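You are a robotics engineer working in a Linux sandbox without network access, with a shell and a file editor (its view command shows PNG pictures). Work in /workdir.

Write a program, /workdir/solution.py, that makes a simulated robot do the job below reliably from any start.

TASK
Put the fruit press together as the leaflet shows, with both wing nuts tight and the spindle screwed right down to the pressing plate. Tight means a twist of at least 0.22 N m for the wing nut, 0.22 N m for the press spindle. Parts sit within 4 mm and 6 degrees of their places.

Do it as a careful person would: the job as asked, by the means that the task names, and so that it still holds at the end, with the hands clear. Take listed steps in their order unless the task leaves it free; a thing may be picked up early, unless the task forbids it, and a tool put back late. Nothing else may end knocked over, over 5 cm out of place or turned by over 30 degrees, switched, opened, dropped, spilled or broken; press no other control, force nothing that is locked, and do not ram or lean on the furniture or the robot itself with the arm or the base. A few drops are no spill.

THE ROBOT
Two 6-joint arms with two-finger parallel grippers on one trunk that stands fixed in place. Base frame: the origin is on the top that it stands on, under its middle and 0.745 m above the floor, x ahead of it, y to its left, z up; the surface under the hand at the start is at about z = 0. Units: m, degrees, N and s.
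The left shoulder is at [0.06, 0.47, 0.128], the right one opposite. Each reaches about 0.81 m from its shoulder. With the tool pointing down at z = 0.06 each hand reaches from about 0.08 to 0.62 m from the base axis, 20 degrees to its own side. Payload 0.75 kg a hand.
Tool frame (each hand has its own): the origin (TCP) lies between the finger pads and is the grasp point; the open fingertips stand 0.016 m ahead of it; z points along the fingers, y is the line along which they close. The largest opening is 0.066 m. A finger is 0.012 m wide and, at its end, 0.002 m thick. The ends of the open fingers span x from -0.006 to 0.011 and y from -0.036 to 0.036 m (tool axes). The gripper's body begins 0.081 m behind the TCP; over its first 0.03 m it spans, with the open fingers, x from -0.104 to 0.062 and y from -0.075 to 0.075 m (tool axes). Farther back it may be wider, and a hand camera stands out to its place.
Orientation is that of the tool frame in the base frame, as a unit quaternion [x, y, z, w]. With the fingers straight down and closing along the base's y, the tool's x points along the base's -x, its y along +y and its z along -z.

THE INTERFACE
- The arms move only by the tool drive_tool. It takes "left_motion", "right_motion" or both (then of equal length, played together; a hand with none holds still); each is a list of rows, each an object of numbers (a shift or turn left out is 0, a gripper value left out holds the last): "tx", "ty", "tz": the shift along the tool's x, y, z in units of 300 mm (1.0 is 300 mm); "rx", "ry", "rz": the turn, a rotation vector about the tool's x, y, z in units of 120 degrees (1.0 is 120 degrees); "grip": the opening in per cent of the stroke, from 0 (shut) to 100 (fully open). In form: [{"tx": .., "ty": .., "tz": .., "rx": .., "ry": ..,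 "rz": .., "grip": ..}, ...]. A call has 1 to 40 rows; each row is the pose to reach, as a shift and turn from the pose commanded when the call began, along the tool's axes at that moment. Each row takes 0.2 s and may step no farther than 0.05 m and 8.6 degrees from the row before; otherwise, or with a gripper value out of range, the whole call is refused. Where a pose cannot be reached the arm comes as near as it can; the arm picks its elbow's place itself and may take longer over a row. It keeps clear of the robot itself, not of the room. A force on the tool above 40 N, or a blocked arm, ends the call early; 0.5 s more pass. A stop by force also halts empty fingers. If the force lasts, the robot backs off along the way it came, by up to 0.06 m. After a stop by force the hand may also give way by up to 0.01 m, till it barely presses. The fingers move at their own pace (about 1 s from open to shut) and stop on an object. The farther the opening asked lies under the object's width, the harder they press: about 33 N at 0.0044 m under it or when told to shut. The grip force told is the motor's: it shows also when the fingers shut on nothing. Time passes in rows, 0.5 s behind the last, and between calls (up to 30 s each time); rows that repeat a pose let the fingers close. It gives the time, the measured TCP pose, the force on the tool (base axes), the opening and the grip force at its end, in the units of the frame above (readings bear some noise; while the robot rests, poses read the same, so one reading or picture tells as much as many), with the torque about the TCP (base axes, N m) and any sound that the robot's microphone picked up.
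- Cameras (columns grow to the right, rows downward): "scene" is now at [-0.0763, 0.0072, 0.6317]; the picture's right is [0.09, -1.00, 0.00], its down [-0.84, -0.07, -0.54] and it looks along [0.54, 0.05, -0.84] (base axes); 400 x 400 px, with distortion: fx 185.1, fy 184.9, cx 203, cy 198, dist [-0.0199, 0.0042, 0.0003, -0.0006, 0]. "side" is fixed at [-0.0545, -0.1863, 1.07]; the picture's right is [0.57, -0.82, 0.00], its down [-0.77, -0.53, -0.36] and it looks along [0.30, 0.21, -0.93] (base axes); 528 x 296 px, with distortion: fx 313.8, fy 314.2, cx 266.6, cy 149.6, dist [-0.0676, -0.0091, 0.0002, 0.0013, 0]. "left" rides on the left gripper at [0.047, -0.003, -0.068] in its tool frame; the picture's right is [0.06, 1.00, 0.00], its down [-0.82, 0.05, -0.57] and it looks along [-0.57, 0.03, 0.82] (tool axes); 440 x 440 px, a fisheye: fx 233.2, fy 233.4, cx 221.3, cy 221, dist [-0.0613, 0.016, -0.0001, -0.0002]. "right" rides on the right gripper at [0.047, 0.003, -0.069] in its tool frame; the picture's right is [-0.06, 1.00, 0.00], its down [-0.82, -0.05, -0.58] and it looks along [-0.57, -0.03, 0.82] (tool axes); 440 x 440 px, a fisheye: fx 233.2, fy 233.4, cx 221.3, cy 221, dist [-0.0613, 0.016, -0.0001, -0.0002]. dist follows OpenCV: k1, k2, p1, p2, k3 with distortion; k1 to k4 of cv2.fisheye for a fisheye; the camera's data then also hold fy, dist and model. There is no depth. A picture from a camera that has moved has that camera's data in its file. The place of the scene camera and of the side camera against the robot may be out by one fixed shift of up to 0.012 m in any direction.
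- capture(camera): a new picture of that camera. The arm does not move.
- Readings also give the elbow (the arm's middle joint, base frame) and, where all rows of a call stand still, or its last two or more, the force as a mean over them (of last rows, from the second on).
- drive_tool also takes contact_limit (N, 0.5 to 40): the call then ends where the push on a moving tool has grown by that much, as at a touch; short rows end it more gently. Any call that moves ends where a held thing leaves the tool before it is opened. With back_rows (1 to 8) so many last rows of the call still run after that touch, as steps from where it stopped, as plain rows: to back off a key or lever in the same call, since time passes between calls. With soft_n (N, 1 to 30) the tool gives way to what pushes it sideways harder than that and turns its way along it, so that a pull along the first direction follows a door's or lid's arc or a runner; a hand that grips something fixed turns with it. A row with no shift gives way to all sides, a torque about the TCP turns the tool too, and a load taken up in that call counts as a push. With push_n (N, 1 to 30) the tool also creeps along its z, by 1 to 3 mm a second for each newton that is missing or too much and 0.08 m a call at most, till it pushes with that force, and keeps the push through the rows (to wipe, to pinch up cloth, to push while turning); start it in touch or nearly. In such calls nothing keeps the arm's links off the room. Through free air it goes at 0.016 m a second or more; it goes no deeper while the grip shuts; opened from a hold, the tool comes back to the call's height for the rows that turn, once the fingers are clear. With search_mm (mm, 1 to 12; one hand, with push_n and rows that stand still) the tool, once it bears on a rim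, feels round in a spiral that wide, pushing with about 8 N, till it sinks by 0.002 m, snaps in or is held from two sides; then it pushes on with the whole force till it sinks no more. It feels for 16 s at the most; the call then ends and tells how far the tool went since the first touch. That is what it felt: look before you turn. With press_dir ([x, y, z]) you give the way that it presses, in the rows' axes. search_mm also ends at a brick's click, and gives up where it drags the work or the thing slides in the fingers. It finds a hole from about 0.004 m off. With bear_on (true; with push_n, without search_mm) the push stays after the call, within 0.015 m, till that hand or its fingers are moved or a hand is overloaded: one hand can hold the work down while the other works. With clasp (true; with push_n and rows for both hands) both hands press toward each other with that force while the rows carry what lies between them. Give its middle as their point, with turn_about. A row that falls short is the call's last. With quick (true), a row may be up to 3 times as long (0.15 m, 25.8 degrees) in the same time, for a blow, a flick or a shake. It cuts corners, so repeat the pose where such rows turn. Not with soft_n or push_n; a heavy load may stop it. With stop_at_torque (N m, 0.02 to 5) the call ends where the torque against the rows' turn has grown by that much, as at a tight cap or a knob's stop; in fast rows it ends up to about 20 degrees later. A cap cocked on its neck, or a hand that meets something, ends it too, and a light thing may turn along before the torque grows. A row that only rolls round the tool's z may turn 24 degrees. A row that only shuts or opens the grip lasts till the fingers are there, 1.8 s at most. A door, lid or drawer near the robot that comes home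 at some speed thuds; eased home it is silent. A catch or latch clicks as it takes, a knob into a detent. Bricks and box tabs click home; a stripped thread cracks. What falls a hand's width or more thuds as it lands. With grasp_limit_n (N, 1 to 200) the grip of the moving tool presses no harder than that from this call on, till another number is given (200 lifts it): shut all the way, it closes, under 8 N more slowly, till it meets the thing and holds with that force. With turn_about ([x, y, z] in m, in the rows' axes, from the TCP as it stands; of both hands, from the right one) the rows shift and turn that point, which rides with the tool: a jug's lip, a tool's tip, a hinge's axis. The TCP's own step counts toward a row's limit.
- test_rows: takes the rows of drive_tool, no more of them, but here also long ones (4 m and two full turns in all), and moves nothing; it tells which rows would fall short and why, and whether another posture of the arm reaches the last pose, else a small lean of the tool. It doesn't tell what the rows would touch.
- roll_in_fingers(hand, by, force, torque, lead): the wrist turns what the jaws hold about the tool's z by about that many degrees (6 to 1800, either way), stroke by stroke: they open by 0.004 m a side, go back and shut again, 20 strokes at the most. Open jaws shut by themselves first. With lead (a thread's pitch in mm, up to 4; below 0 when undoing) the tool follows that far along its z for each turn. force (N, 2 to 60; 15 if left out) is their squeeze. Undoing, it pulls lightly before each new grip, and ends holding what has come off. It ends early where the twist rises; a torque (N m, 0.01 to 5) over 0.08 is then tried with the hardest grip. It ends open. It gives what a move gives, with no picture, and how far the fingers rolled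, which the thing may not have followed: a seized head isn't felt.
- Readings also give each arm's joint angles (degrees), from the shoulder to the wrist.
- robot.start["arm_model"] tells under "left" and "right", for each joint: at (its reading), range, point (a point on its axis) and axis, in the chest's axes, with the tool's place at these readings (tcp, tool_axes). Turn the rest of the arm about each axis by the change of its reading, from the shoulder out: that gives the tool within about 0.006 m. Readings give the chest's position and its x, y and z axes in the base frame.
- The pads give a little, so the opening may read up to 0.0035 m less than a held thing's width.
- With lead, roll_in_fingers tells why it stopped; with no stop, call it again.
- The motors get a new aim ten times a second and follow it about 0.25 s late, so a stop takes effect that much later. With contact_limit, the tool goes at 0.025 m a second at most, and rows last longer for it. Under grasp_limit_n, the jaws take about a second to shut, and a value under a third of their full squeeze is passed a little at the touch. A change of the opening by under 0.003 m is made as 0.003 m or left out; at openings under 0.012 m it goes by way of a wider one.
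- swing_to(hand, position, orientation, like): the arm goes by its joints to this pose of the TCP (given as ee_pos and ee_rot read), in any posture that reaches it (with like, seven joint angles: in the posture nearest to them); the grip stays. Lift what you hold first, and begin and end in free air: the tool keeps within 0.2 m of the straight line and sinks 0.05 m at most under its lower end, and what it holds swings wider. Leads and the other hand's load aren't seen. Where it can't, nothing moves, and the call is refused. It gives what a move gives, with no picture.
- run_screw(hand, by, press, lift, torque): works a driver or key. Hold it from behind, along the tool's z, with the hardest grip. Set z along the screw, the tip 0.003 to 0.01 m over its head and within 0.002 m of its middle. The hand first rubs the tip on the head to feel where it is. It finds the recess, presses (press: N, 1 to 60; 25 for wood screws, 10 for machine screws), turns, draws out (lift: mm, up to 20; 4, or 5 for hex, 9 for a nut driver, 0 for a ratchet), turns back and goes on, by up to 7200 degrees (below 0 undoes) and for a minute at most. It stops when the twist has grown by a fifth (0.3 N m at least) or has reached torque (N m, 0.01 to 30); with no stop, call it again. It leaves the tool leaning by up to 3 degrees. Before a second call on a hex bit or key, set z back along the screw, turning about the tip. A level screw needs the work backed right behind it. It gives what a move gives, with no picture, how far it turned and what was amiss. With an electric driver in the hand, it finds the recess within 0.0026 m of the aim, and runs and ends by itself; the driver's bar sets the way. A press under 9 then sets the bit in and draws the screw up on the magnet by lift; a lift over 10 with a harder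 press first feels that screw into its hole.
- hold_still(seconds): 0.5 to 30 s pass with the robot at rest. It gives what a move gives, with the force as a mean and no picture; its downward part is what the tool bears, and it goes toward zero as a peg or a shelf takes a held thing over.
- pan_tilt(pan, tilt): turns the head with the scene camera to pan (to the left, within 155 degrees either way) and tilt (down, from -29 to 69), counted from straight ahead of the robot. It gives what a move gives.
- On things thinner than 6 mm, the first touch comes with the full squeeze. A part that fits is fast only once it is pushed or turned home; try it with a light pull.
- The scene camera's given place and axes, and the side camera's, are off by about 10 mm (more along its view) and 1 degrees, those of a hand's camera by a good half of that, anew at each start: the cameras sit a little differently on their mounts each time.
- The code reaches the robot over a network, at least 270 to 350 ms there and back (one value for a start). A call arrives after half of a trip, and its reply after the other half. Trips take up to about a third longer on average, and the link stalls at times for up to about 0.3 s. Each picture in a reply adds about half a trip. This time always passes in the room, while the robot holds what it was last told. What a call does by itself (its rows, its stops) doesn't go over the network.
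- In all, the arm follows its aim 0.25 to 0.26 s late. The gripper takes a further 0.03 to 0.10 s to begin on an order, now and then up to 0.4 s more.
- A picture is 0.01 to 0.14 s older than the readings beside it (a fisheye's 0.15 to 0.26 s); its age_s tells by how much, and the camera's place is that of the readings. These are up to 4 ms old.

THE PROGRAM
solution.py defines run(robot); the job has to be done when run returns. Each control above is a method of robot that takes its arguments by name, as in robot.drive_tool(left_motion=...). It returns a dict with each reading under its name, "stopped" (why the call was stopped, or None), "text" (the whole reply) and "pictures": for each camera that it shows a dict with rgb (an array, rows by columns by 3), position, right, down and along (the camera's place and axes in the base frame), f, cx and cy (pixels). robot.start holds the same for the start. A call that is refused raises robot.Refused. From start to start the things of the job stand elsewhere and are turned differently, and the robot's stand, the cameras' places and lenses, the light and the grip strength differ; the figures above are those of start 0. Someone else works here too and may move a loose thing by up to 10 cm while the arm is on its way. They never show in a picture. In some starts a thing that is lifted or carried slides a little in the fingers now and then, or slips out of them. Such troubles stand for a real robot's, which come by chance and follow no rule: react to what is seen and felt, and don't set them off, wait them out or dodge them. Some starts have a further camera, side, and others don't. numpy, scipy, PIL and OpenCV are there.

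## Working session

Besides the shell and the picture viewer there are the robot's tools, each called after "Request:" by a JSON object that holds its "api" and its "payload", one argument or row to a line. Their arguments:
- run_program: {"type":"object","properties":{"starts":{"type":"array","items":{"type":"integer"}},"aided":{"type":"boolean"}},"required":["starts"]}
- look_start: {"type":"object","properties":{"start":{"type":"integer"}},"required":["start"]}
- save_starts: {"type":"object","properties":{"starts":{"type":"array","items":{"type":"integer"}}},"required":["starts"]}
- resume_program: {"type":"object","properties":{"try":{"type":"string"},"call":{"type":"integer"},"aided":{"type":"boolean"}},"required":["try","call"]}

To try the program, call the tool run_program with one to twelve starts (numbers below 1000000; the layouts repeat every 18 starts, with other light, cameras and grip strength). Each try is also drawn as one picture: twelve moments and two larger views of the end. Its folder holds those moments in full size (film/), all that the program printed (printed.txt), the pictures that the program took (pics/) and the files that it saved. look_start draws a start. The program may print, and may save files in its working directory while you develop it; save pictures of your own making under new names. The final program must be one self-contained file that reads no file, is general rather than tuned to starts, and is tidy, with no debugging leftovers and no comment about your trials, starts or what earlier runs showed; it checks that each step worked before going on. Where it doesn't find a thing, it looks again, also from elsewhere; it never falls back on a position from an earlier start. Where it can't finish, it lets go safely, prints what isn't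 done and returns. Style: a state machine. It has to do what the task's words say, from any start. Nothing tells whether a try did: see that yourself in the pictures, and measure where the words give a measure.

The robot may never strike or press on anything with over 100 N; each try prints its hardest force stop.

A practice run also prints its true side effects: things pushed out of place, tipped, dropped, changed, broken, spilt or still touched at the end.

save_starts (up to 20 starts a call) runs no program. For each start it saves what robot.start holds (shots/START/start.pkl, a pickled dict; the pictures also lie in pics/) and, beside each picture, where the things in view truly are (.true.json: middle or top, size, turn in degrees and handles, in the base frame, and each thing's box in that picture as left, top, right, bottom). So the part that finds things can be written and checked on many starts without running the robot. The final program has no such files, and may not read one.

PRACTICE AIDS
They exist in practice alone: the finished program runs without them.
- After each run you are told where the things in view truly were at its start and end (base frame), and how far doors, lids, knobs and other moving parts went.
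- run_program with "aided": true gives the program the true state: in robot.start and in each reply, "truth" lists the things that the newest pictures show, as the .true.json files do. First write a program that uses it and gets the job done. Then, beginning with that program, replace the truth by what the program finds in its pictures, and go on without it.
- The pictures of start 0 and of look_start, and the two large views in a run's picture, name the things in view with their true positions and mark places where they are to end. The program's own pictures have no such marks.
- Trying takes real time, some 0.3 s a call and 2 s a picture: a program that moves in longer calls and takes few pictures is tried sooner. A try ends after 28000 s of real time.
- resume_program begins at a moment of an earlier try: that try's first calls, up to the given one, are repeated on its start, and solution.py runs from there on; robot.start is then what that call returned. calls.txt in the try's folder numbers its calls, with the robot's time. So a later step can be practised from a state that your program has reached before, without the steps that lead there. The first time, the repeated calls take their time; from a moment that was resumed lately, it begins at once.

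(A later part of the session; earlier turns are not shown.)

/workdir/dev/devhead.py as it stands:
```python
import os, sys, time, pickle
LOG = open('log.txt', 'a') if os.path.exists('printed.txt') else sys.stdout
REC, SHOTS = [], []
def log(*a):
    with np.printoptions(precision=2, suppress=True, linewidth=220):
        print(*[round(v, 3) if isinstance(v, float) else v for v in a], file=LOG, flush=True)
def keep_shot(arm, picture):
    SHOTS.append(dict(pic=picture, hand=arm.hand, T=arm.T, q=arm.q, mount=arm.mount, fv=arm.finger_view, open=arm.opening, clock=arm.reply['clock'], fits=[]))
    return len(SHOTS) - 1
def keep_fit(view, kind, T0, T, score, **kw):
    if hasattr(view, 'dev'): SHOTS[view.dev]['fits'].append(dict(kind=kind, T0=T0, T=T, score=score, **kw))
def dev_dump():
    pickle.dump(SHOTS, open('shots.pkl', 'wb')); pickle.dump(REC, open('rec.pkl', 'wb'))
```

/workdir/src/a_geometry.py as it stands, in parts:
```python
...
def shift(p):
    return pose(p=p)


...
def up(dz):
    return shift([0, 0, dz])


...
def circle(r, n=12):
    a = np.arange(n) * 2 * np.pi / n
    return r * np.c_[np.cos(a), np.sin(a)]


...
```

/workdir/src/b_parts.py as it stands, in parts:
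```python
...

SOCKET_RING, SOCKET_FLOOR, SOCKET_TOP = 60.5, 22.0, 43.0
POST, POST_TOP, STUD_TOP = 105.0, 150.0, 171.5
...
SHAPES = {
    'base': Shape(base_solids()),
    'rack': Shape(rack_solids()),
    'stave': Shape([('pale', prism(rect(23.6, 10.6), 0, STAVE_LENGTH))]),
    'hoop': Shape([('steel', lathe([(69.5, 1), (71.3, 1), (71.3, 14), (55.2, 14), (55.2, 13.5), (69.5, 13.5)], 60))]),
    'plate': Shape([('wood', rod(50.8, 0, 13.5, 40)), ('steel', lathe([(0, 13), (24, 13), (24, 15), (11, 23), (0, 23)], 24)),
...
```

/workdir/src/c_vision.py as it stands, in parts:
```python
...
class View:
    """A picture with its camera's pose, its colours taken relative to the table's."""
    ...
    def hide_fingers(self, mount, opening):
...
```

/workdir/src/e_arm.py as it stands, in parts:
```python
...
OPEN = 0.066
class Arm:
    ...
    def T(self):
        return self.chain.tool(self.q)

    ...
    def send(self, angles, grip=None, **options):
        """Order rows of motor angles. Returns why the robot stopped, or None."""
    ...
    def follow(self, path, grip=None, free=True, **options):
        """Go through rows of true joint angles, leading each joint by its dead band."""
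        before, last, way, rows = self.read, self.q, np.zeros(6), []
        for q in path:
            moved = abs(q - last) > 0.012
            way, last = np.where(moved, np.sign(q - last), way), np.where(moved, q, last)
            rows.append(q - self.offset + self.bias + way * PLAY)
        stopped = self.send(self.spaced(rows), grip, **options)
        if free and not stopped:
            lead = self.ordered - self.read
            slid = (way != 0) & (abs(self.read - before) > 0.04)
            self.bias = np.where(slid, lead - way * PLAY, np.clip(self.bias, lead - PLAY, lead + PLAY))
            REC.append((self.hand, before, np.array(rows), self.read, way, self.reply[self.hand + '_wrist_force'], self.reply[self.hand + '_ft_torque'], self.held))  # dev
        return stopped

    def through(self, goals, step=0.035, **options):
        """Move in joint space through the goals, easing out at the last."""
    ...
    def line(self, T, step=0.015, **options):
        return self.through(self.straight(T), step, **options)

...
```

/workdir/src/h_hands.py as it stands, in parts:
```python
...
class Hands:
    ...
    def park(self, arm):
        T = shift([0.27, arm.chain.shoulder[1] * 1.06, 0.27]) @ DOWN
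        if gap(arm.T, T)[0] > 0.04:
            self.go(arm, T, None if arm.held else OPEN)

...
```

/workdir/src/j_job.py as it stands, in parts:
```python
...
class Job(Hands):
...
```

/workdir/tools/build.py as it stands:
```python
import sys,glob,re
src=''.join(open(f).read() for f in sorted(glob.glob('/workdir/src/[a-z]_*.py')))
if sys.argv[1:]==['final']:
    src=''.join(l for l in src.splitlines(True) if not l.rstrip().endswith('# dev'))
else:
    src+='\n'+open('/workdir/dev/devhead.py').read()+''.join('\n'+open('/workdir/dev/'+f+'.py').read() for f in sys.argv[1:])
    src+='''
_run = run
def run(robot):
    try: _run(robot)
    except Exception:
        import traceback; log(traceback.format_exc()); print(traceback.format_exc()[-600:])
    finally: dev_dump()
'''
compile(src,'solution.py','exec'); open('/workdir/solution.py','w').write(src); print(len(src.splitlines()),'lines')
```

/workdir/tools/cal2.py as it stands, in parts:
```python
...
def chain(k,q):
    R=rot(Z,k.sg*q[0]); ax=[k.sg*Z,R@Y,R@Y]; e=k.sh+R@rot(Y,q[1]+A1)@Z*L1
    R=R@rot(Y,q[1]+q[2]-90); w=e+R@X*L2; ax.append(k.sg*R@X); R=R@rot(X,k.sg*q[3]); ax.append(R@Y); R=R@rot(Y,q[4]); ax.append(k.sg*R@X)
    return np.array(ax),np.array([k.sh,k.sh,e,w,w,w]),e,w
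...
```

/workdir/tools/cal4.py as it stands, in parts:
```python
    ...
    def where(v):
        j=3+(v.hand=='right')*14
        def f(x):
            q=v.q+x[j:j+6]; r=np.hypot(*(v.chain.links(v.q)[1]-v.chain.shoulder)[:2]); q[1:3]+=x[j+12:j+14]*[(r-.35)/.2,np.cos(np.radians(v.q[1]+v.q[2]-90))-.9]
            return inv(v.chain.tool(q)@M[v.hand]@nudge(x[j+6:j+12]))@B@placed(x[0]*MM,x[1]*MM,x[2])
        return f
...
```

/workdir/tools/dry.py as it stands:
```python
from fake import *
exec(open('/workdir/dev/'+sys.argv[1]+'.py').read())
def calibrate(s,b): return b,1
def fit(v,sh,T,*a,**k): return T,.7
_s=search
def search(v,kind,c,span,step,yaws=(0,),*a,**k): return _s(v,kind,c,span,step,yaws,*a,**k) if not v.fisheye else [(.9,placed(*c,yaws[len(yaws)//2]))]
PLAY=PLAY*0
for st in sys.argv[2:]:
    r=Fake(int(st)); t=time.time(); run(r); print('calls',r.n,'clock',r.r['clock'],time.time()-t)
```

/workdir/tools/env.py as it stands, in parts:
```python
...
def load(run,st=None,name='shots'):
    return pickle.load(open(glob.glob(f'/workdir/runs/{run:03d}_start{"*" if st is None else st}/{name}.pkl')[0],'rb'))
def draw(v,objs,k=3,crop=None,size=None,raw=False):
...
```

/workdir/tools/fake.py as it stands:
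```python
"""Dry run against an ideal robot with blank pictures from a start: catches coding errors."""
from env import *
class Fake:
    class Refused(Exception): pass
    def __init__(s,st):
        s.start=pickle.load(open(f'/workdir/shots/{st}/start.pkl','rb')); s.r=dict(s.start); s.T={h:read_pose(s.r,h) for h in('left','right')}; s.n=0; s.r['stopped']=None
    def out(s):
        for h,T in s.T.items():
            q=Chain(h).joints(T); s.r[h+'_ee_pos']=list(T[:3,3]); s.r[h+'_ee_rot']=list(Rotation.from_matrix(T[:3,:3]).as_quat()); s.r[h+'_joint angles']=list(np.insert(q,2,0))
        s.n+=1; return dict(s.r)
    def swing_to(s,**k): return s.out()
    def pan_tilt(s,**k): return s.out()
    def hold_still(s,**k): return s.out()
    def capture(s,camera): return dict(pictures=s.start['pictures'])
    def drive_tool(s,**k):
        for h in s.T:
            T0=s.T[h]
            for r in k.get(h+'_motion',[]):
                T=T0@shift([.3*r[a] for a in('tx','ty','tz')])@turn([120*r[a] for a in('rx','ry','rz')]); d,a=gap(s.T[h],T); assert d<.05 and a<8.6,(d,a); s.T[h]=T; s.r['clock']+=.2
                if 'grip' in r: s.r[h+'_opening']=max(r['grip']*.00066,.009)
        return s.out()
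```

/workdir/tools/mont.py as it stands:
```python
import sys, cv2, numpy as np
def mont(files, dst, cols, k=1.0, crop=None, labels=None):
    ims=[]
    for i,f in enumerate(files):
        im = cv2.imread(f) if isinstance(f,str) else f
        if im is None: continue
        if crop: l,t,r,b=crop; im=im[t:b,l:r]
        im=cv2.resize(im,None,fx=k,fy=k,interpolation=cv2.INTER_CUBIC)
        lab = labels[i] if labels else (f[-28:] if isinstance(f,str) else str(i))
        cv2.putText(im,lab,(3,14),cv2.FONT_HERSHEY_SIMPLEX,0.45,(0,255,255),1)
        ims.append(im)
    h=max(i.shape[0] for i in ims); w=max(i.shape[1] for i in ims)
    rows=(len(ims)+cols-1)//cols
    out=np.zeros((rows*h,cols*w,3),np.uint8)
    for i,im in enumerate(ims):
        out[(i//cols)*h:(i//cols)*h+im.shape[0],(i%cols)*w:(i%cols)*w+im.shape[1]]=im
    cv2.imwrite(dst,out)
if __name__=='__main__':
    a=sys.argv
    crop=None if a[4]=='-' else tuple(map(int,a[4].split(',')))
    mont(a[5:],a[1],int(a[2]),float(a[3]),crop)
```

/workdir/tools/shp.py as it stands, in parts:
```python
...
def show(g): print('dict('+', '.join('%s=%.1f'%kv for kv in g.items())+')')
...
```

```bash
cd /workdir/tools; sed -i "s|^from env import \*|exec(open('/workdir/tools/env.py').read())|" fake.py; sed -i "s|^from fake import \*|exec(open('/workdir/tools/fake.py').read())|" dry.py; python dry.py e4 0 2>&1| grep  "plan\|RESULT\|SETB\|calls\|Error\|File\|line" | head -40;  python dry.py e4 2 2>&1| grep  "plan\|RESULT\|SETB\|calls\|Error\|File\|line" | head -40
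```

```text
plan 3 merit 13.925 12.0 12.0 lean 38.0 [ 68.04   9.49 108.75 -44.29  54.85  92.23]
RESULT 3 True 71.8
plan 2 merit 14.056 9.713 12.0 lean 15.0 [  48.28   32.17   65.99    4.68   96.1  -161.8 ]
RESULT 2 True 93.2
plan 0 merit 16.8 12.0 12.0 lean 15.0 [ 47.66  26.73  75.1   10.89  67.34 -45.59]
RESULT 0 True 114.2
plan 9 merit 13.925 12.0 12.0 lean 38.0 [ 73.61  30.9   75.1  -39.77  67.4   87.27]
RESULT 9 True 132.8
plan 10 merit 11.627 7.689 12.0 lean 15.0 [61.2  35.48 60.28 -8.13 71.51 32.92]
RESULT 10 True 149.0
plan 6 merit 16.8 12.0 12.0 lean 15.0 [ 67.2   36.48  58.52   6.08  71.22 -24.06]
RESULT 6 True 163.2
calls 109 clock 167.39999999999904 6.20998740196228
plan 3 merit 13.925 12.0 12.0 lean 38.0 [ 79.24  34.41  69.03 -39.27  72.85  90.  ]
RESULT 3 True 68.6
plan 2 merit 11.627 7.689 12.0 lean 15.0 [66.87 36.97 57.66 -9.32 73.48 38.59]
RESULT 2 True 83.4
plan 0 merit 14.925 12.0 12.0 lean 30.0 [ 58.72  40.9   54.43  17.52  59.6  -36.83]
RESULT 0 True 95.4
plan 9 merit 13.925 12.0 12.0 lean 38.0 [  42.65   26.1    83.18   25.03   99.62 -139.56]
RESULT 9 True 122.0
plan 10 merit 14.409 10.007 12.0 lean 15.0 [  50.07   21.88   82.9     5.1    89.35 -160.62]
RESULT 10 True 138.4
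plan 6 merit 16.8 12.0 12.0 lean 15.0 [ 64.07   5.32 106.92   7.99  54.48 -29.82]
RESULT 6 True 151.2
calls 107 clock 154.59999999999977 6.913660526275635
```

Request:
{"api": "run_program", "payload": {
  "starts": [0,2]
}}

```text
start 0: the program crashed; ended at 318 s after 180 calls; force stops 0; side effects: none; picture: runs/007_start0/film.png
truly, at the start (base frame, m): press stave middle [0.261, 0.44, 0.06], turned -116.0 degrees; press stave middle [0.244, 0.404, 0.06], turned -116.0 degrees; press stave middle [0.226, 0.368, 0.06], turned -116.0 degrees; press stave middle [0.208, 0.332, 0.06], turned -116.0 degrees; press stave middle [0.191, 0.296, 0.06], turned -116.0 degrees; press stave middle [0.173, 0.26, 0.06], turned -116.0 degrees; press stave middle [0.23, -0.162, 0.06], turned -90.0 degrees; press stave middle [0.23, -0.202, 0.06], turned -90.0 degrees; press stave middle [0.23, -0.242, 0.06], turned -90.0 degrees; press stave middle [0.23, -0.282, 0.06], turned -90.0 degrees; press stave middle [0.23, -0.322, 0.06], turned -90.0 degrees; press stave middle [0.23, -0.362, 0.06], turned -90.0 degrees; press hoop middle [0.461, 0.261, 0.007], turned -92.0 degrees; pressing plate middle [0.414, 0.414, 0.056], turned -102.0 degrees; press beam middle [0.36, -0.215, 0.006], turned -95.0 degrees; wing nut middle [0.528, -0.016, 0.009], turned -164.0 degrees
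truly, at the end (base frame, m): press stave middle [0.261, 0.44, 0.06], turned -116.0 degrees; press stave middle [0.243, 0.404, 0.06], turned -116.0 degrees; press stave middle [0.226, 0.368, 0.06], turned -116.0 degrees; press stave middle [0.381, 0.05, 0.074], turned 90.0 degrees; press stave middle [0.35, 0.103, 0.074], turned 151.0 degrees; press stave middle [0.32, 0.11, 0.074], turned -180.0 degrees; press stave middle [0.32, -0.011, 0.074], turned -180.0 degrees; press stave middle [0.229, -0.203, 0.06], turned -90.0 degrees; press stave middle [0.229, -0.243, 0.06], turned -90.0 degrees; press stave middle [0.229, -0.283, 0.06], turned -90.0 degrees; press stave middle [0.26, 0.05, 0.074], turned -90.0 degrees; press stave middle [0.35, -0.003, 0.074], turned 30.0 degrees; press hoop middle [0.461, 0.261, 0.007], turned -92.0 degrees; pressing plate middle [0.414, 0.414, 0.056], turned -102.0 degrees; press beam middle [0.36, -0.215, 0.006], turned -95.0 degrees; wing nut middle [0.528, -0.016, 0.009], turned -164.0 degrees
Traceback (most recent call last):
  File "solution.py", line 1085, in run
    finally: dev_dump()
             ~~~~~~~~^^
  File "solution.py", line 1062, in dev_dump
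    pickle.dump(SHOTS, open('shots.pkl', 'wb')); pickle.dump(REC, open('rec.pkl', 'wb'))
                                                 ~~~~~~~~~~~^^^^^^^^^^^^^^^^^^^^^^^^^^^^
_pickle.PicklingError: Can't pickle <class '<run_path>.Thing'>: import of module '<run_path>' failed

start 2: the program crashed; ended at 320 s after 189 calls; force stops 0; side effects: none; picture: runs/007_start2/film.png
truly, at the start (base frame, m): press stave middle [0.09, 0.277, 0.06], turned -82.0 degrees; press stave middle [0.096, 0.237, 0.06], turned -82.0 degrees; press stave middle [0.102, 0.198, 0.06], turned -82.0 degrees; press stave middle [0.107, 0.158, 0.06], turned -82.0 degrees; press stave middle [0.113, 0.118, 0.06], turned -82.0 degrees; press stave middle [0.119, 0.079, 0.06], turned -82.0 degrees; press stave middle [0.228, -0.278, 0.06], turned -97.0 degrees; press stave middle [0.223, -0.318, 0.06], turned -97.0 degrees; press stave middle [0.218, -0.358, 0.06], turned -97.0 degrees; press stave middle [0.213, -0.397, 0.06], turned -97.0 degrees; press stave middle [0.208, -0.437, 0.06], turned -97.0 degrees; press stave middle [0.202, -0.477, 0.06], turned -97.0 degrees; press hoop middle [0.304, 0.112, 0.007], turned -90.0 degrees; pressing plate middle [0.316, 0.301, 0.056], turned -94.0 degrees; press beam middle [0.294, -0.379, 0.006], turned -91.0 degrees; wing nut middle [0.437, -0.222, 0.009], turned 27.0 degrees
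truly, at the end (base frame, m): press stave middle [0.09, 0.279, 0.06], turned -82.0 degrees; press stave middle [0.096, 0.24, 0.06], turned -82.0 degrees; press stave middle [0.101, 0.2, 0.06], turned -82.0 degrees; press stave middle [0.33, -0.1, 0.074], turned -90.0 degrees; press stave middle [0.3, -0.047, 0.074], turned -30.0 degrees; press stave middle [0.27, -0.04, 0.074], turned 0.0 degrees; press stave middle [0.301, -0.152, 0.074], turned 30.0 degrees; press stave middle [0.209, -0.1, 0.074], turned -90.0 degrees; press stave middle [0.218, -0.358, 0.06], turned -97.0 degrees; press stave middle [0.213, -0.398, 0.06], turned -97.0 degrees; press stave middle [0.207, -0.438, 0.06], turned -97.0 degrees; press stave middle [0.27, -0.161, 0.074], turned 180.0 degrees; press hoop middle [0.304, 0.112, 0.007], turned -90.0 degrees; pressing plate middle [0.316, 0.301, 0.056], turned -94.0 degrees; press beam middle [0.294, -0.379, 0.006], turned -91.0 degrees; wing nut middle [0.437, -0.222, 0.009], turned 27.0 degrees
Traceback (most recent call last):
  File "solution.py", line 1085, in run
    finally: dev_dump()
             ~~~~~~~~^^
  File "solution.py", line 1062, in dev_dump
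    pickle.dump(SHOTS, open('shots.pkl', 'wb')); pickle.dump(REC, open('rec.pkl', 'wb'))
                                                 ~~~~~~~~~~~^^^^^^^^^^^^^^^^^^^^^^^^^^^^
_pickle.PicklingError: Can't pickle <class '<run_path>.Thing'>: import of module '<run_path>' failed
```

```bash
cd /workdir; sed -i 's|, self.held))  # dev|, self.held and self.held.kind))  # dev|' src/e_arm.py; grep -v "route\|^gauge" runs/007_start0/log.txt | cut -c1-200 | head -120
```

```text
fingers 0.655
fingers 0.708
base [0.32 0.06 0.  ] 3.0 0.784
rack [ 0.24 -0.25  0.  ] 90.0 0.739
rack [0.23 0.36 0.  ] 66.0 0.457
hoop [0.46 0.27 0.  ] 0.0 0.952
beam [ 0.36 -0.2   0.  ] 87.0 0.966
plate [0.42 0.43 0.  ] 0.0 0.859
pot [0.75 0.52 0.  ] 0.0 0.797
pot [ 0.48 -0.46  0.  ] 0.0 0.774
pot [ 0.71 -0.44  0.  ] 0.0 0.758
pot [0.51 0.61 0.  ] 0.0 0.751
leaflet [ 0.6  -0.04  0.  ] 0.0 0.991
block [ 0.44 -0.3   0.  ] 60.0 0.912
spindle [ 0.47 -0.26  0.  ] -100.0 0.587
nut [ 0.46 -0.15  0.  ] 0.0 1.0
nut [ 0.52 -0.    0.  ] 0.0 0.85
calibration [  1.31 -11.2   -2.89  -0.69  -0.4    0.37   2.13  -1.02   1.55  -0.05   0.4    0.21  -0.26   0.08   0.06   0.72   0.17  -0.13  -1.65  -0.97   1.08  -0.04   0.5    0.16  -0.18   0.     0.0
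  fit 13 rack 0.59 [ 1.41 -2.81  0.03] [-0.01 -0.02  1.05]
  fit 13 rack 0.60 [-0.01 -0.02  0.01] [-0.01 -0.02  0.03]
  fit 13 stave 0.60 [-0.25  0.12 -0.02] [ 0.01 -0.11 -1.22]
  fit 13 stave 0.68 [-0.11  0.04 -0.01] [ 0.03 -0.09  0.31]
  fit 13 stave 0.62 [-0.07  0.17  0.  ] [-0.1  -0.05  0.33]
  fit 13 stave 0.63 [ 0.03 -0.   -0.03] [-0.02 -0.1   0.38]
  fit 13 stave 0.61 [-0.03 -0.09 -0.01] [ 0.01 -0.05  0.25]
  fit 13 stave 0.57 [-0.11  0.22  0.01] [-0.07  0.    0.08]
plan 3 merit 13.925 12.0 12.0 lean 38.0 [ 69.2   11.74 105.54 -43.8   56.33  92.39]
  fit 14 stave 0.70 [-0.64 -0.07  0.03] [0.47 0.08 0.83]
   settle [-1.17  0.43  1.29] [ 0.21 -0.41  0.15  0.07  0.07 -0.08]
   settle [-0.53 -0.59 -0.55] [ 0.14  0.14 -0.04  0.02 -0.05 -0.07]
   settle [1.75 0.58 0.53] [-0.29 -0.14  0.05 -0.19 -0.06  0.  ]
   settle [-0.17 -1.   -1.07] [ 0.09  0.53 -0.28 -0.    0.16  0.02]
gripped 0.01 32.4 [ 1.54 -0.25  0.64]
  fit 15 stave 0.68 [ 1.18 -0.19  0.6 ] [ 0.24 -1.27 -0.15]
  fit 15 base 0.61 [0.15 0.05 0.31] [ 0.02 -0.01  0.16]
   settle [-0.22  0.1  -0.31] [-0.09 -0.03  0.02  0.2  -0.03  0.16]
  fit 16 stave 0.65 [-0.   -0.    0.06] [ 0.   -0.05 -0.01]
  fit 16 base 0.59 [0.01 0.07 0.47] [-0.02  0.02  0.09]
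insert 0.016 [  0.06   0.18 -16.49] push [-0.12  0.13 -0.74 -0.04 -0.14  0.01] [-1.0, -0.5, 2.3]
insert 0.008 [-0.1   0.63 -8.01] push [-1.28  3.75 -1.78 -0.68 -0.44 -0.51] [0.5, -1.3, 1.9]
insert -0.006 [-3.35  2.03 -4.26] push [ -0.78   4.29 -10.74  -1.15  -1.38  -0.84] [-2.9, 0.8, 13.9]
  fit 17 stave 0.54 [0.15 0.66 0.05] [-0.12  0.01  0.25]
  fit 18 stave 0.65 [ 0.07 -0.04  0.4 ] [-0.07  0.53 -1.11]
RESULT 3 True 124.0
plan 2 merit 13.788 9.49 12.0 lean 15.0 [  49.57   34.48   62.02    5.04   97.63 -160.27]
  fit 19 stave 0.65 [ 0.38 -0.24 -0.04] [-0.06  0.05 -2.17]
   settle [-0.29  0.44 -1.2 ] [-0.03 -0.02  0.27  0.03 -0.27 -0.41]
gripped 0.01 32.5 [-0.74  0.42 -0.89]
  fit 20 stave 0.69 [0.28 0.61 0.87] [0.8  0.86 0.61]
  fit 20 base 0.60 [ 0.11 -0.27  0.48] [ 0.02 -0.01 -0.1 ]
   settle [ 2.   -1.01  2.27] [-0.09 -0.08 -0.37 -0.01 -0.01  0.17]
   settle [ 0.69 -0.6   0.89] [ 0.04  0.12 -0.4  -0.11  0.2  -0.12]
   settle [-0.84  0.19 -1.31] [ 0.03  0.23 -0.1   0.05  0.18 -0.13]
   settle [ 0.24  1.03 -2.68] [-0.13  0.06  0.43  0.04 -0.32 -0.04]
  fit 21 stave 0.70 [-0.11 -0.15  0.1 ] [-0.19 -0.12  0.06]
  fit 21 base 0.60 [ 0.35 -0.41  0.34] [ 0.02 -0.03 -0.14]
insert 0.016 [ -0.64  -0.57 -17.32] push [-0.04 -0.04  0.01  0.01 -0.01 -0.02] [5.8, -5.6, 1.4]
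insert 0.008 [-0.02 -0.69 -7.7 ] push [ 1.81 -2.05 -0.11  0.41  0.38 -0.1 ] [-2.1, 3.3, 0.5]
insert -0.006 [-0.19  0.36 -3.12] push [-14.33  16.46 -13.43  -3.41  -2.6    0.48] [0.2, -2.1, 13.1]
  fit 22 stave 0.68 [-0.04 -0.11 -0.03] [ 0.32 -0.03  0.02]
  fit 23 stave 0.65 [-0.02  0.06  2.71] [ 0.32 -0.57 -0.43]
RESULT 2 True 159.9
plan 0 merit 16.8 12.0 12.0 lean 15.0 [ 49.03  28.76  71.75  10.5   68.37 -43.79]
  fit 24 stave 0.64 [-0.1   0.33  0.05] [ 0.67 -0.1  -1.55]
   settle [0.48 1.81 1.11] [-0.4  -0.78  0.37 -0.03 -0.22 -0.36]
   settle [-0.46 -1.98 -1.19] [ 0.28  0.74 -0.34  0.17  0.1   0.16]
   settle [ 0.36 -0.12  1.49] [-0.11 -0.43 -0.    0.04 -0.04 -0.21]
gripped 0.01 33.0 [1.06 0.4  1.2 ]
  fit 25 stave 0.63 [-0.52  0.96  0.43] [0.32 0.46 0.38]
  fit 25 base 0.62 [-0.1   0.13  0.27] [ 0.01 -0.05 -0.  ]
   settle [ 1.06 -0.24  3.74] [-0.03 -0.61  0.37 -0.07 -0.43  0.29]
   settle [-0.59 -0.29  0.26] [-0.06 -0.01 -0.02  0.25  0.08 -0.14]
   settle [ 1.14  0.41 -0.69] [-0.05  0.02  0.1  -0.13 -0.2  -0.12]
   settle [-0.1   1.55 -1.13] [-0.03  0.04  0.1  -0.16  0.12  0.09]
  fit 26 stave 0.63 [-0.09  0.06  0.08] [-0.   -0.02  0.12]
  fit 26 base 0.62 [ 0.23 -0.19  0.36] [ 0.01 -0.07  0.02]
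insert 0.016 [  0.07  -0.16 -18.88] push [ 0.34 -0.35 -2.4  -0.18 -0.03 -0.03] [0.6, -2.1, 3.7]
insert 0.008 [ -0.35  -0.11 -12.48] push [-0.63  0.87 -4.15 -0.57 -0.28 -0.01] [-0.3, 0.0, 2.9]
  fit 27 stave 0.63 [-0.22 -0.04  0.16] [0.01 0.01 0.14]
  fit 28 stave 0.65 [0.03 0.19 1.5 ] [ 0.17  0.75 -1.24]
RESULT 0 False 202.2
  fit 29 rack 0.55 [-4.84 -1.11 -0.01] [ 0.02 -0.01  1.76]
  fit 29 rack 0.63 [-3.41  0.09  0.06] [ 0.01 -0.   -0.05]
  fit 29 stave 0.68 [-0.03  0.38 -0.01] [ 0.02 -0.05 -0.84]
  fit 29 stave 0.75 [-0.39  0.17  0.  ] [-0.03 -0.    0.22]
  fit 29 stave 0.68 [ 0.02  0.17 -0.01] [-0.11  0.01  0.86]
  fit 29 stave 0.71 [-0.19  0.17 -0.01] [-0.01 -0.01  0.45]
  fit 29 stave 0.68 [-0.03  0.22  0.  ] [-0.03  0.03  0.37]
  fit 29 stave 0.67 [-0.04  0.06 -0.01] [0.14 0.03 0.27]
plan 9 merit 13.925 12.0 12.0 lean 38.0 [ 73.32  27.91  80.16 -40.34  65.57  88.4 ]
  fit 30 stave 0.64 [-0.48  0.17 -0.  ] [ 0.04 -0.11  0.6 ]
   settle [-1.31 -0.98  0.58] [ 0.05 -0.38  0.27 -0.08  0.03  0.36]
   settle [ 0.42  0.65 -0.63] [ 0.05  0.26 -0.18 -0.09 -0.01  0.37]
   settle [0.73 0.21 2.53] [ 0.02 -0.47  0.06  0.04 -0.27  0.07]
   settle [-0.1  -0.29 -1.29] [-0.03  0.17  0.06  0.05 -0.02 -0.51]
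gripped 0.01 32.4 [-1.62  0.14 -1.36]
  fit 31 stave 0.68 [ 0.12  0.38 -0.6 ] [ 0.04  0.96 -0.18]
  fit 31 base 0.56 [ 0.51 -0.2   0.5 ] [-0.01 -0.04 -0.16]
   settle [-0.81 -0.81 -0.5 ] [ 0.17 -0.11  0.36 -0.27  0.03  0.48]
   settle [-0.53 -0.16  0.59] [ 0.04 -0.11  0.06  0.04  0.01 -0.15]
   settle [0.86 0.33 2.02] [-0.14 -0.04 -0.36  0.2   0.22 -0.14]
   settle [-0.39 -0.43 -0.6 ] [-0.03 -0.08  0.2   0.1  -0.16 -0.14]
  fit 32 stave 0.68 [-0.05 -0.02 -0.05] [-0.15 -0.09  0.1 ]
  fit 32 base 0.57 [0.45 0.46 0.28] [-0.01 -0.02 -0.09]
insert 0.016 [  0.47  -1.73 -20.1 ] push [ 1.61  5.72 -1.66 -0.86  0.06 -0.75] [-1.6, 3.1, 7.1]
  fit 33 stave 0.71 [ 0.1  -0.09 -0.09] [ 0.03  0.02 -0.04]
  fit 34 stave 0.63 [-0.06 -0.17 -0.67] [-0.11 -0.18  0.37]
RESULT 9 False 243.6
plan 10 merit 12.228 8.92 12.0 lean 8.0 [59.2  37.29 56.22 -3.95 79.51 29.57]
  fit 35 stave 0.68 [0.03 0.1  0.01] [ 0.15 -0.1  -0.52]
   settle [ 0.05 -1.95 -0.81] [-0.17 -0.07  0.25 -0.29 -0.08  0.24]
   settle [ 0.07 -0.18 -1.05] [-0.16  0.25  0.03  0.11 -0.08 -0.03]
gripped 0.01 33.1 [-1.02  0.89 -1.21]
  fit 36 stave 0.67 [ 0.76  1.13 -0.24] [0.23 1.06 0.18]
  fit 36 base 0.62 [0.11 0.18 0.46] [-0.14  0.15  0.24]
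   settle [ 0.36 -0.16  3.41] [-0.11 -0.72  0.64  0.13 -0.45 -0.12]
   settle [0.4  0.26 1.03] [-0.07  0.09 -0.35  0.09  0.23 -0.03]
   settle [-0.89  1.    1.05] [ 0.21  0.08 -0.33 -0.16  0.24  0.2 ]
   settle [0.18 0.95 0.94] [ 0.11  0.1  -0.35 -0.15  0.14  0.03]
  fit 37 stave 0.69 [ 0.05  0.06 -0.01] [-0.    0.01 -0.01]
```

```bash
cd /workdir/tools; cat > show.py <<'E'
"""show.py run start k cols crop|- raw idx...  : draw shots with their fits"""
from env import *
def view_of(s):
    v=View(s['pic'],s['T']@s['mount']); v.hide_fingers(s['fv'],s['open']); return v
if __name__=='__main__':
    a=sys.argv; S=load(int(a[1]),int(a[2])); k=float(a[3]); crop=None if a[5]=='-' else tuple(map(int,a[5].split(','))); im=[]; idx=list(map(int,a[7:]))
    for i in idx:
        s=S[i]; v=view_of(s); last={}
        for f in s['fits']: last[(f['kind'],tuple(np.round(f['T'][:2,3]/.03)))]=f
        im.append(draw(v,[(SHAPES[f['kind']],f['T']) for f in last.values()],k,crop,raw=a[6]=='1'))
    mont(im,'/workdir/v/a.png',int(a[4]),1,labels=[str(i) for i in idx])
E
python show.py 7 0 3.5 1 20,0,420,240 1 12; cp ../v/a.png ../v/b.png; python show.py 7 0 1.7 3 60,20,380,320 0 13 14 15 19 20 23
```

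```text
(no output)
```

View /workdir/v/b.png

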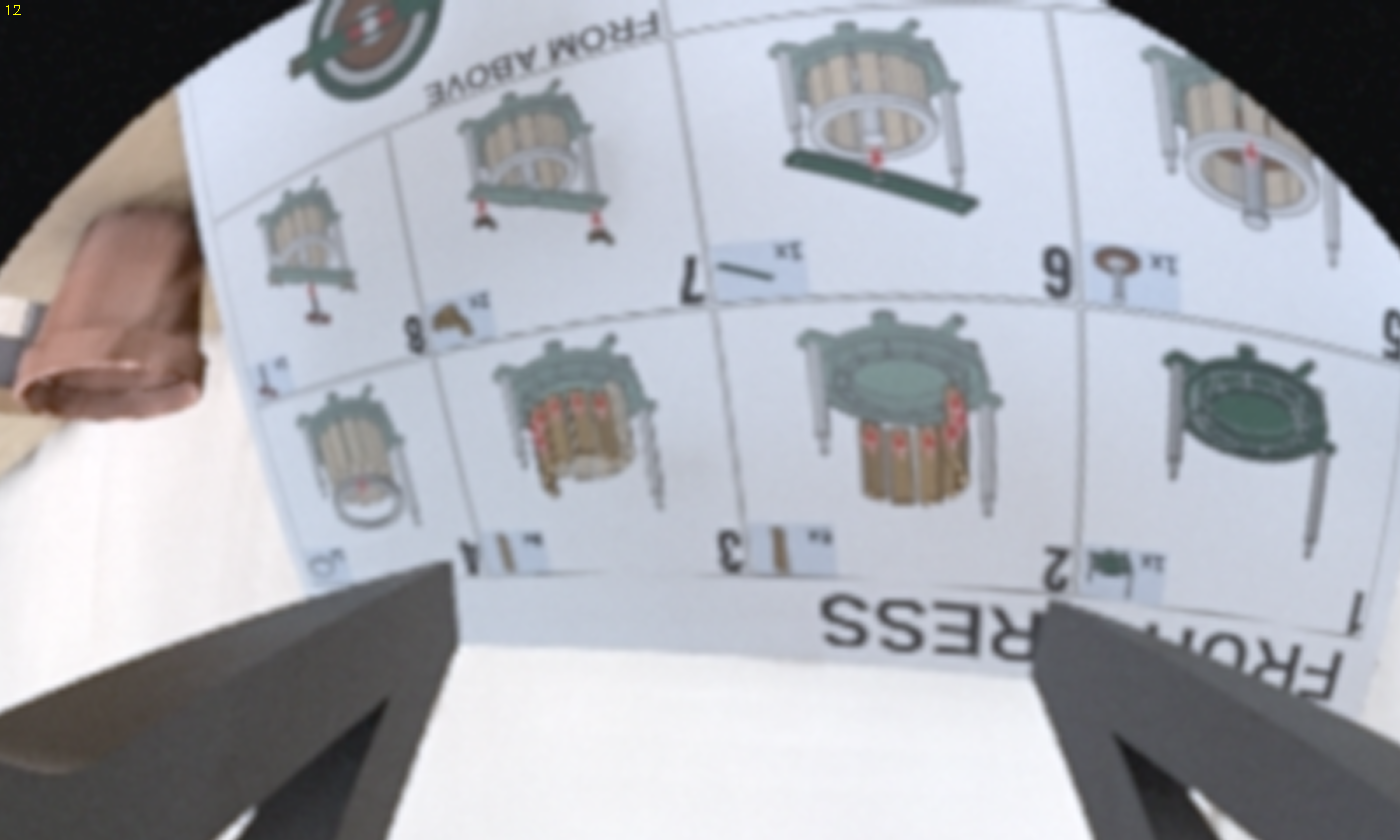

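View /workdir/v/a.png

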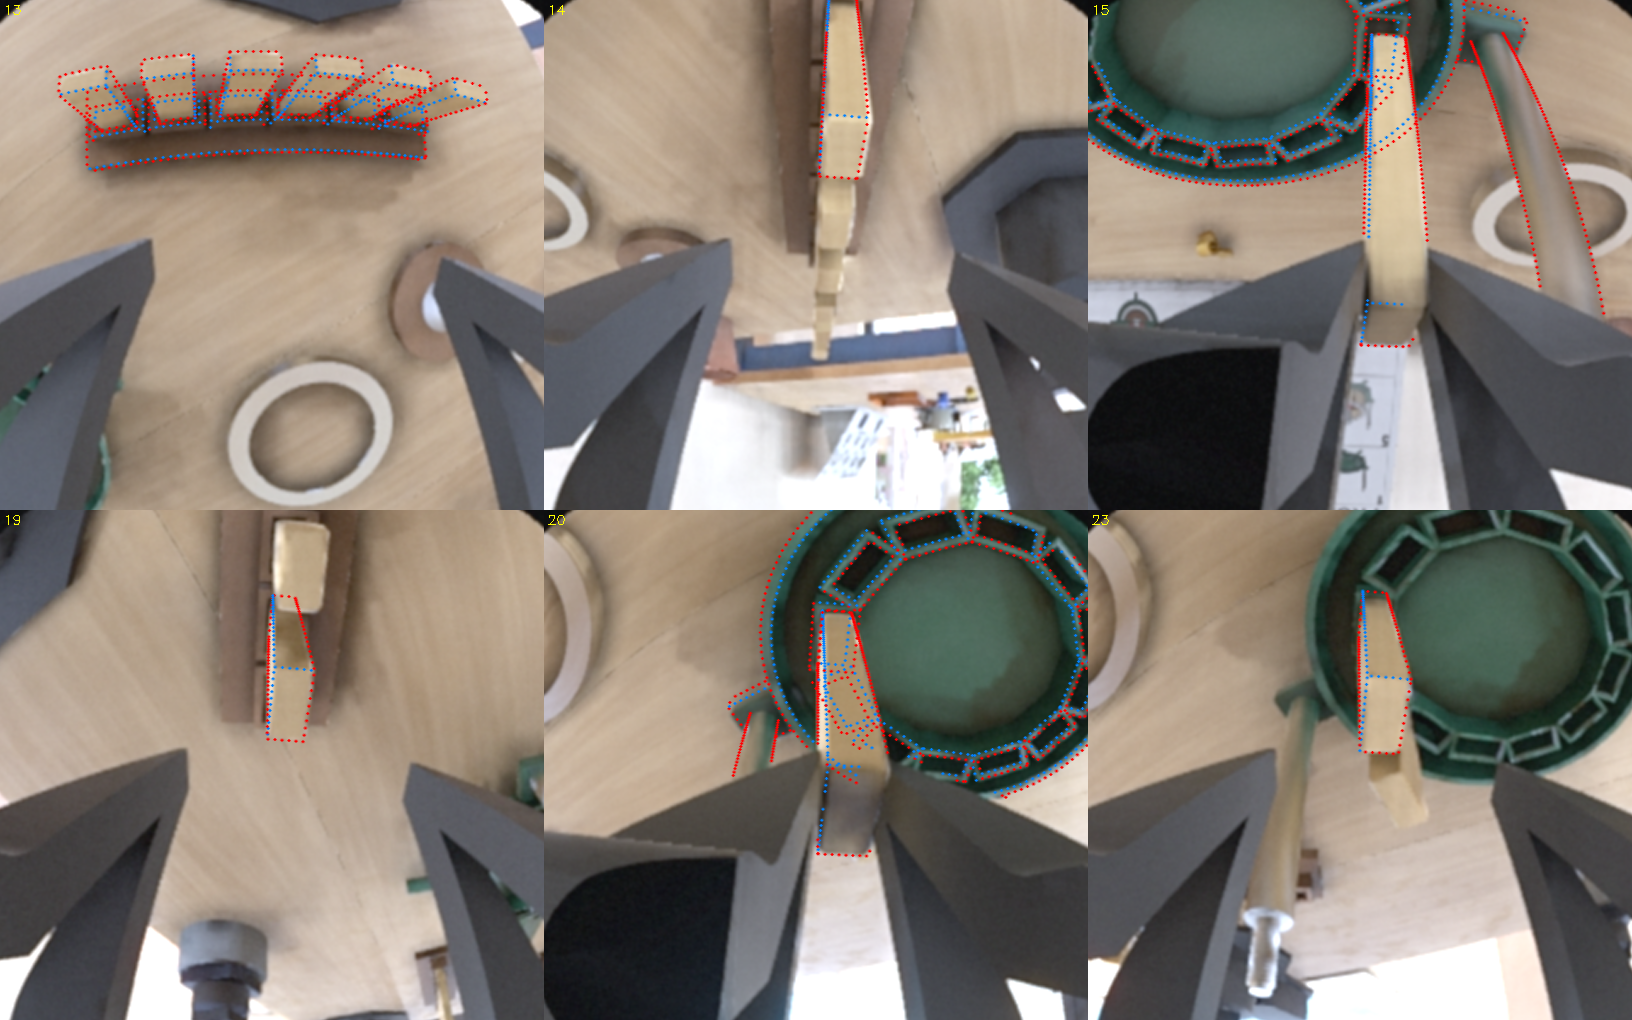

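```bash
cd /workdir
sed -i 's/SOCKET_RING, SOCKET_FLOOR, SOCKET_TOP = 60.5, 22.0, 43.0/SOCKET_RING, SOCKET_FLOOR, SOCKET_TOP = 60.5, 26.5, 43.0/' src/b_parts.py
cat > dev/e5.py <<'E'
def run(robot):
    job = Job(robot); rng = np.random.default_rng(1); D = []
    arm = job.left if robot.start['left_ee_pos'][0] < 0.32 else job.right
    other = job.right if arm is job.left else job.left
    for a in (other, arm):
        a.line(up(max(0.29 - a.T[2, 3], 0.001)) @ shift(-0.1 * (a.T[:3, 3] - a.chain.shoulder) * [1, 1, 0]) @ a.T, 0.03, grip=OPEN); job.park(a)
    for q0 in ([55, 25, 55, 5, 100, 30], [20, 0, 85, -30, 80, -60]):
        arm.through([np.array(q0, float)]); c = arm.ordered.copy(); way = np.ones(6)
        for i in range(60):
            way = np.where(rng.random(6) < 0.25, -way, way); way = np.where(abs(arm.ordered - c) > 1.6, -np.sign(arm.ordered - c), way)
            step = way * rng.choice([0.05, 0.1, 0.2, 0.4, 0.8], 6) * (i % 6 != 5)
            n = (1, 4)[(i // 6) % 2]; o = arm.ordered; b = arm.read
            arm.send(np.array([o + step * (k + 1) / n for k in range(n)]))
            D.append((o, arm.ordered, b, arm.read, n, np.delete(arm.reply[arm.hand + '_joint angles'], 2), arm.reply[arm.hand + '_wrist_force'], arm.reply[arm.hand + '_ft_torque']))
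    pickle.dump(D, open('steps.pkl', 'wb')); log(arm.reply['text'])
E
python tools/build.py e5
```

```text
1085 lines
```

Request:
{"api": "run_program", "payload": {
  "starts": [0,2]
}}

```text
start 0: the program ran to its end; ended at 180 s after 128 calls; force stops 0; side effects: none; picture: runs/008_start0/film.png
truly, at the start (base frame, m): press stave middle [0.261, 0.44, 0.06], turned -116.0 degrees; press stave middle [0.244, 0.404, 0.06], turned -116.0 degrees; press stave middle [0.226, 0.368, 0.06], turned -116.0 degrees; press stave middle [0.208, 0.332, 0.06], turned -116.0 degrees; press stave middle [0.191, 0.296, 0.06], turned -116.0 degrees; press stave middle [0.173, 0.26, 0.06], turned -116.0 degrees; press stave middle [0.23, -0.162, 0.06], turned -90.0 degrees; press stave middle [0.23, -0.202, 0.06], turned -90.0 degrees; press stave middle [0.23, -0.242, 0.06], turned -90.0 degrees; press stave middle [0.23, -0.282, 0.06], turned -90.0 degrees; press stave middle [0.23, -0.322, 0.06], turned -90.0 degrees; press stave middle [0.23, -0.362, 0.06], turned -90.0 degrees; press hoop middle [0.461, 0.261, 0.007], turned -92.0 degrees; pressing plate middle [0.414, 0.414, 0.056], turned -102.0 degrees; press beam middle [0.36, -0.215, 0.006], turned -95.0 degrees; wing nut middle [0.528, -0.016, 0.009], turned -164.0 degrees
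truly, at the end (base frame, m): press stave middle [0.261, 0.44, 0.06], turned -116.0 degrees; press stave middle [0.244, 0.404, 0.06], turned -116.0 degrees; press stave middle [0.226, 0.368, 0.06], turned -116.0 degrees; press stave middle [0.208, 0.332, 0.06], turned -116.0 degrees; press stave middle [0.191, 0.296, 0.06], turned -116.0 degrees; press stave middle [0.173, 0.26, 0.06], turned -116.0 degrees; press stave middle [0.23, -0.162, 0.06], turned -90.0 degrees; press stave middle [0.23, -0.202, 0.06], turned -90.0 degrees; press stave middle [0.23, -0.242, 0.06], turned -90.0 degrees; press stave middle [0.23, -0.282, 0.06], turned -90.0 degrees; press stave middle [0.23, -0.322, 0.06], turned -90.0 degrees; press stave middle [0.23, -0.362, 0.06], turned -90.0 degrees; press hoop middle [0.461, 0.261, 0.007], turned -92.0 degrees; pressing plate middle [0.414, 0.414, 0.056], turned -102.0 degrees; press beam middle [0.36, -0.215, 0.006], turned -95.0 degrees; wing nut middle [0.528, -0.016, 0.009], turned -164.0 degrees

start 2: the program ran to its end; ended at 181 s after 128 calls; force stops 0; side effects: none; picture: runs/008_start2/film.png
truly, at the start (base frame, m): press stave middle [0.09, 0.277, 0.06], turned -82.0 degrees; press stave middle [0.096, 0.237, 0.06], turned -82.0 degrees; press stave middle [0.102, 0.198, 0.06], turned -82.0 degrees; press stave middle [0.107, 0.158, 0.06], turned -82.0 degrees; press stave middle [0.113, 0.118, 0.06], turned -82.0 degrees; press stave middle [0.119, 0.079, 0.06], turned -82.0 degrees; press stave middle [0.228, -0.278, 0.06], turned -97.0 degrees; press stave middle [0.223, -0.318, 0.06], turned -97.0 degrees; press stave middle [0.218, -0.358, 0.06], turned -97.0 degrees; press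 stave middle [0.213, -0.397, 0.06], turned -97.0 degrees; press stave middle [0.208, -0.437, 0.06], turned -97.0 degrees; press stave middle [0.202, -0.477, 0.06], turned -97.0 degrees; press hoop middle [0.304, 0.112, 0.007], turned -90.0 degrees; pressing plate middle [0.316, 0.301, 0.056], turned -94.0 degrees; press beam middle [0.294, -0.379, 0.006], turned -91.0 degrees; wing nut middle [0.437, -0.222, 0.009], turned 27.0 degrees
truly, at the end (base frame, m): press stave middle [0.09, 0.277, 0.06], turned -82.0 degrees; press stave middle [0.096, 0.237, 0.06], turned -82.0 degrees; press stave middle [0.102, 0.198, 0.06], turned -82.0 degrees; press stave middle [0.107, 0.158, 0.06], turned -82.0 degrees; press stave middle [0.113, 0.118, 0.06], turned -82.0 degrees; press stave middle [0.119, 0.079, 0.06], turned -82.0 degrees; press stave middle [0.228, -0.278, 0.06], turned -97.0 degrees; press stave middle [0.223, -0.318, 0.06], turned -97.0 degrees; press stave middle [0.218, -0.358, 0.06], turned -97.0 degrees; press stave middle [0.213, -0.397, 0.06], turned -97.0 degrees; press stave middle [0.208, -0.437, 0.06], turned -97.0 degrees; press stave middle [0.202, -0.477, 0.06], turned -97.0 degrees; press hoop middle [0.304, 0.112, 0.007], turned -90.0 degrees; pressing plate middle [0.316, 0.301, 0.056], turned -94.0 degrees; press beam middle [0.294, -0.379, 0.006], turned -91.0 degrees; wing nut middle [0.437, -0.222, 0.009], turned 27.0 degrees
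```

```bash
cd /workdir/tools; cat > plot.py <<'E'
import cv2,numpy as np
def plot(series,w=800,h=200,title='',ylim=None):
    im=np.full((h,w,3),255,np.uint8); xs=np.concatenate([s[0] for s in series]); ys=np.concatenate([s[1] for s in series])
    x0,x1=xs.min(),xs.max()+1e-9; y0,y1=ylim or (ys.min(),ys.max()+1e-9)
    f=lambda x,y:np.int32(np.c_[40+(np.asarray(x)-x0)/(x1-x0)*(w-50),h-10-(np.asarray(y)-y0)/(y1-y0)*(h-25)])
    for y in np.linspace(y0,y1,5):
        p=f([x0,x1],[y,y]); cv2.line(im,tuple(p[0]),tuple(p[1]),(220,220,220)); cv2.putText(im,'%.2f'%y,(0,p[0,1]+4),0,.35,(0,0,0))
    for s,c in zip(series,[(0,0,255),(255,0,0),(0,150,0),(0,0,0),(255,0,255),(0,160,255)]):
        P=f(s[0],s[1])
        if len(s)<3: cv2.polylines(im,[P],False,c,1,cv2.LINE_AA)
        for p in P: cv2.circle(im,tuple(p),2,c,-1)
    cv2.putText(im,title+'  x %.2f..%.2f'%(x0,x1),(60,12),0,.45,(0,0,0)); return im
E
cat > t2.py <<'E'
from env import *
from plot import plot
D=load(8,0,'steps'); im=[]
o=np.array([d[1] for d in D]); r=np.array([d[3] for d in D]); raw=np.array([d[5] for d in D])
for j in range(6):
    for a in(0,60):
        s=slice(a,a+60); x=np.arange(60); im.append(plot([(x,o[s,j]),(x,r[s,j])],title='j%d'%(j+1)))
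mont(im,'/workdir/v/a.png',2,1,labels=['']*12)
print((r-raw).std(0))
E
python t2.py; cat ../runs/008_start0/log.txt | tail -22
```

```text
[0.03 0.03 0.02 0.03 0.02 0.02]
left_ee_pos: [0.4696, 0.4266, 0.3023]
left_ee_rot: [0.612, 0.737, 0.283, 0.054]
left_wrist_force: [3.1, -2.3, 2.4]
left_mean force: [3.08, -1.57, 2.33]
left_ft_torque: [0.08, 0.08, -0.01]
left_opening: 0.0659
left_grip_force: 0.0
left_joint angles: [19.3, -2.5, 0.0, 85.1, -28.7, 79.9, -59.5]
left_elbow: [0.104, 0.455, 0.43]
right_ee_pos: [0.2684, -0.4982, 0.2717]
right_ee_rot: [0.002, 1.0, -0.002, 0.005]
right_wrist_force: [0.1, 0.1, -0.6]
right_mean force: [-0.04, 0.16, 0.24]
right_ft_torque: [-0.03, 0.0, 0.01]
right_opening: 0.0659
right_grip_force: 0.1
right_joint angles: [-7.7, -27.9, 0.0, 108.2, -0.1, 99.1, -7.5]
right_elbow: [-0.027, -0.4581, 0.421]
left joints allow a turn about the tool's z of: [110.0, -230.0]
chest position: [0.0, 0.0, 0.1279]
chest axes: [[1.0, 0.0, 0.0], [0.0, 1.0, 0.0], [0.0, 0.0, 1.0]]
head pan, tilt: [5.0, 57.5]
```

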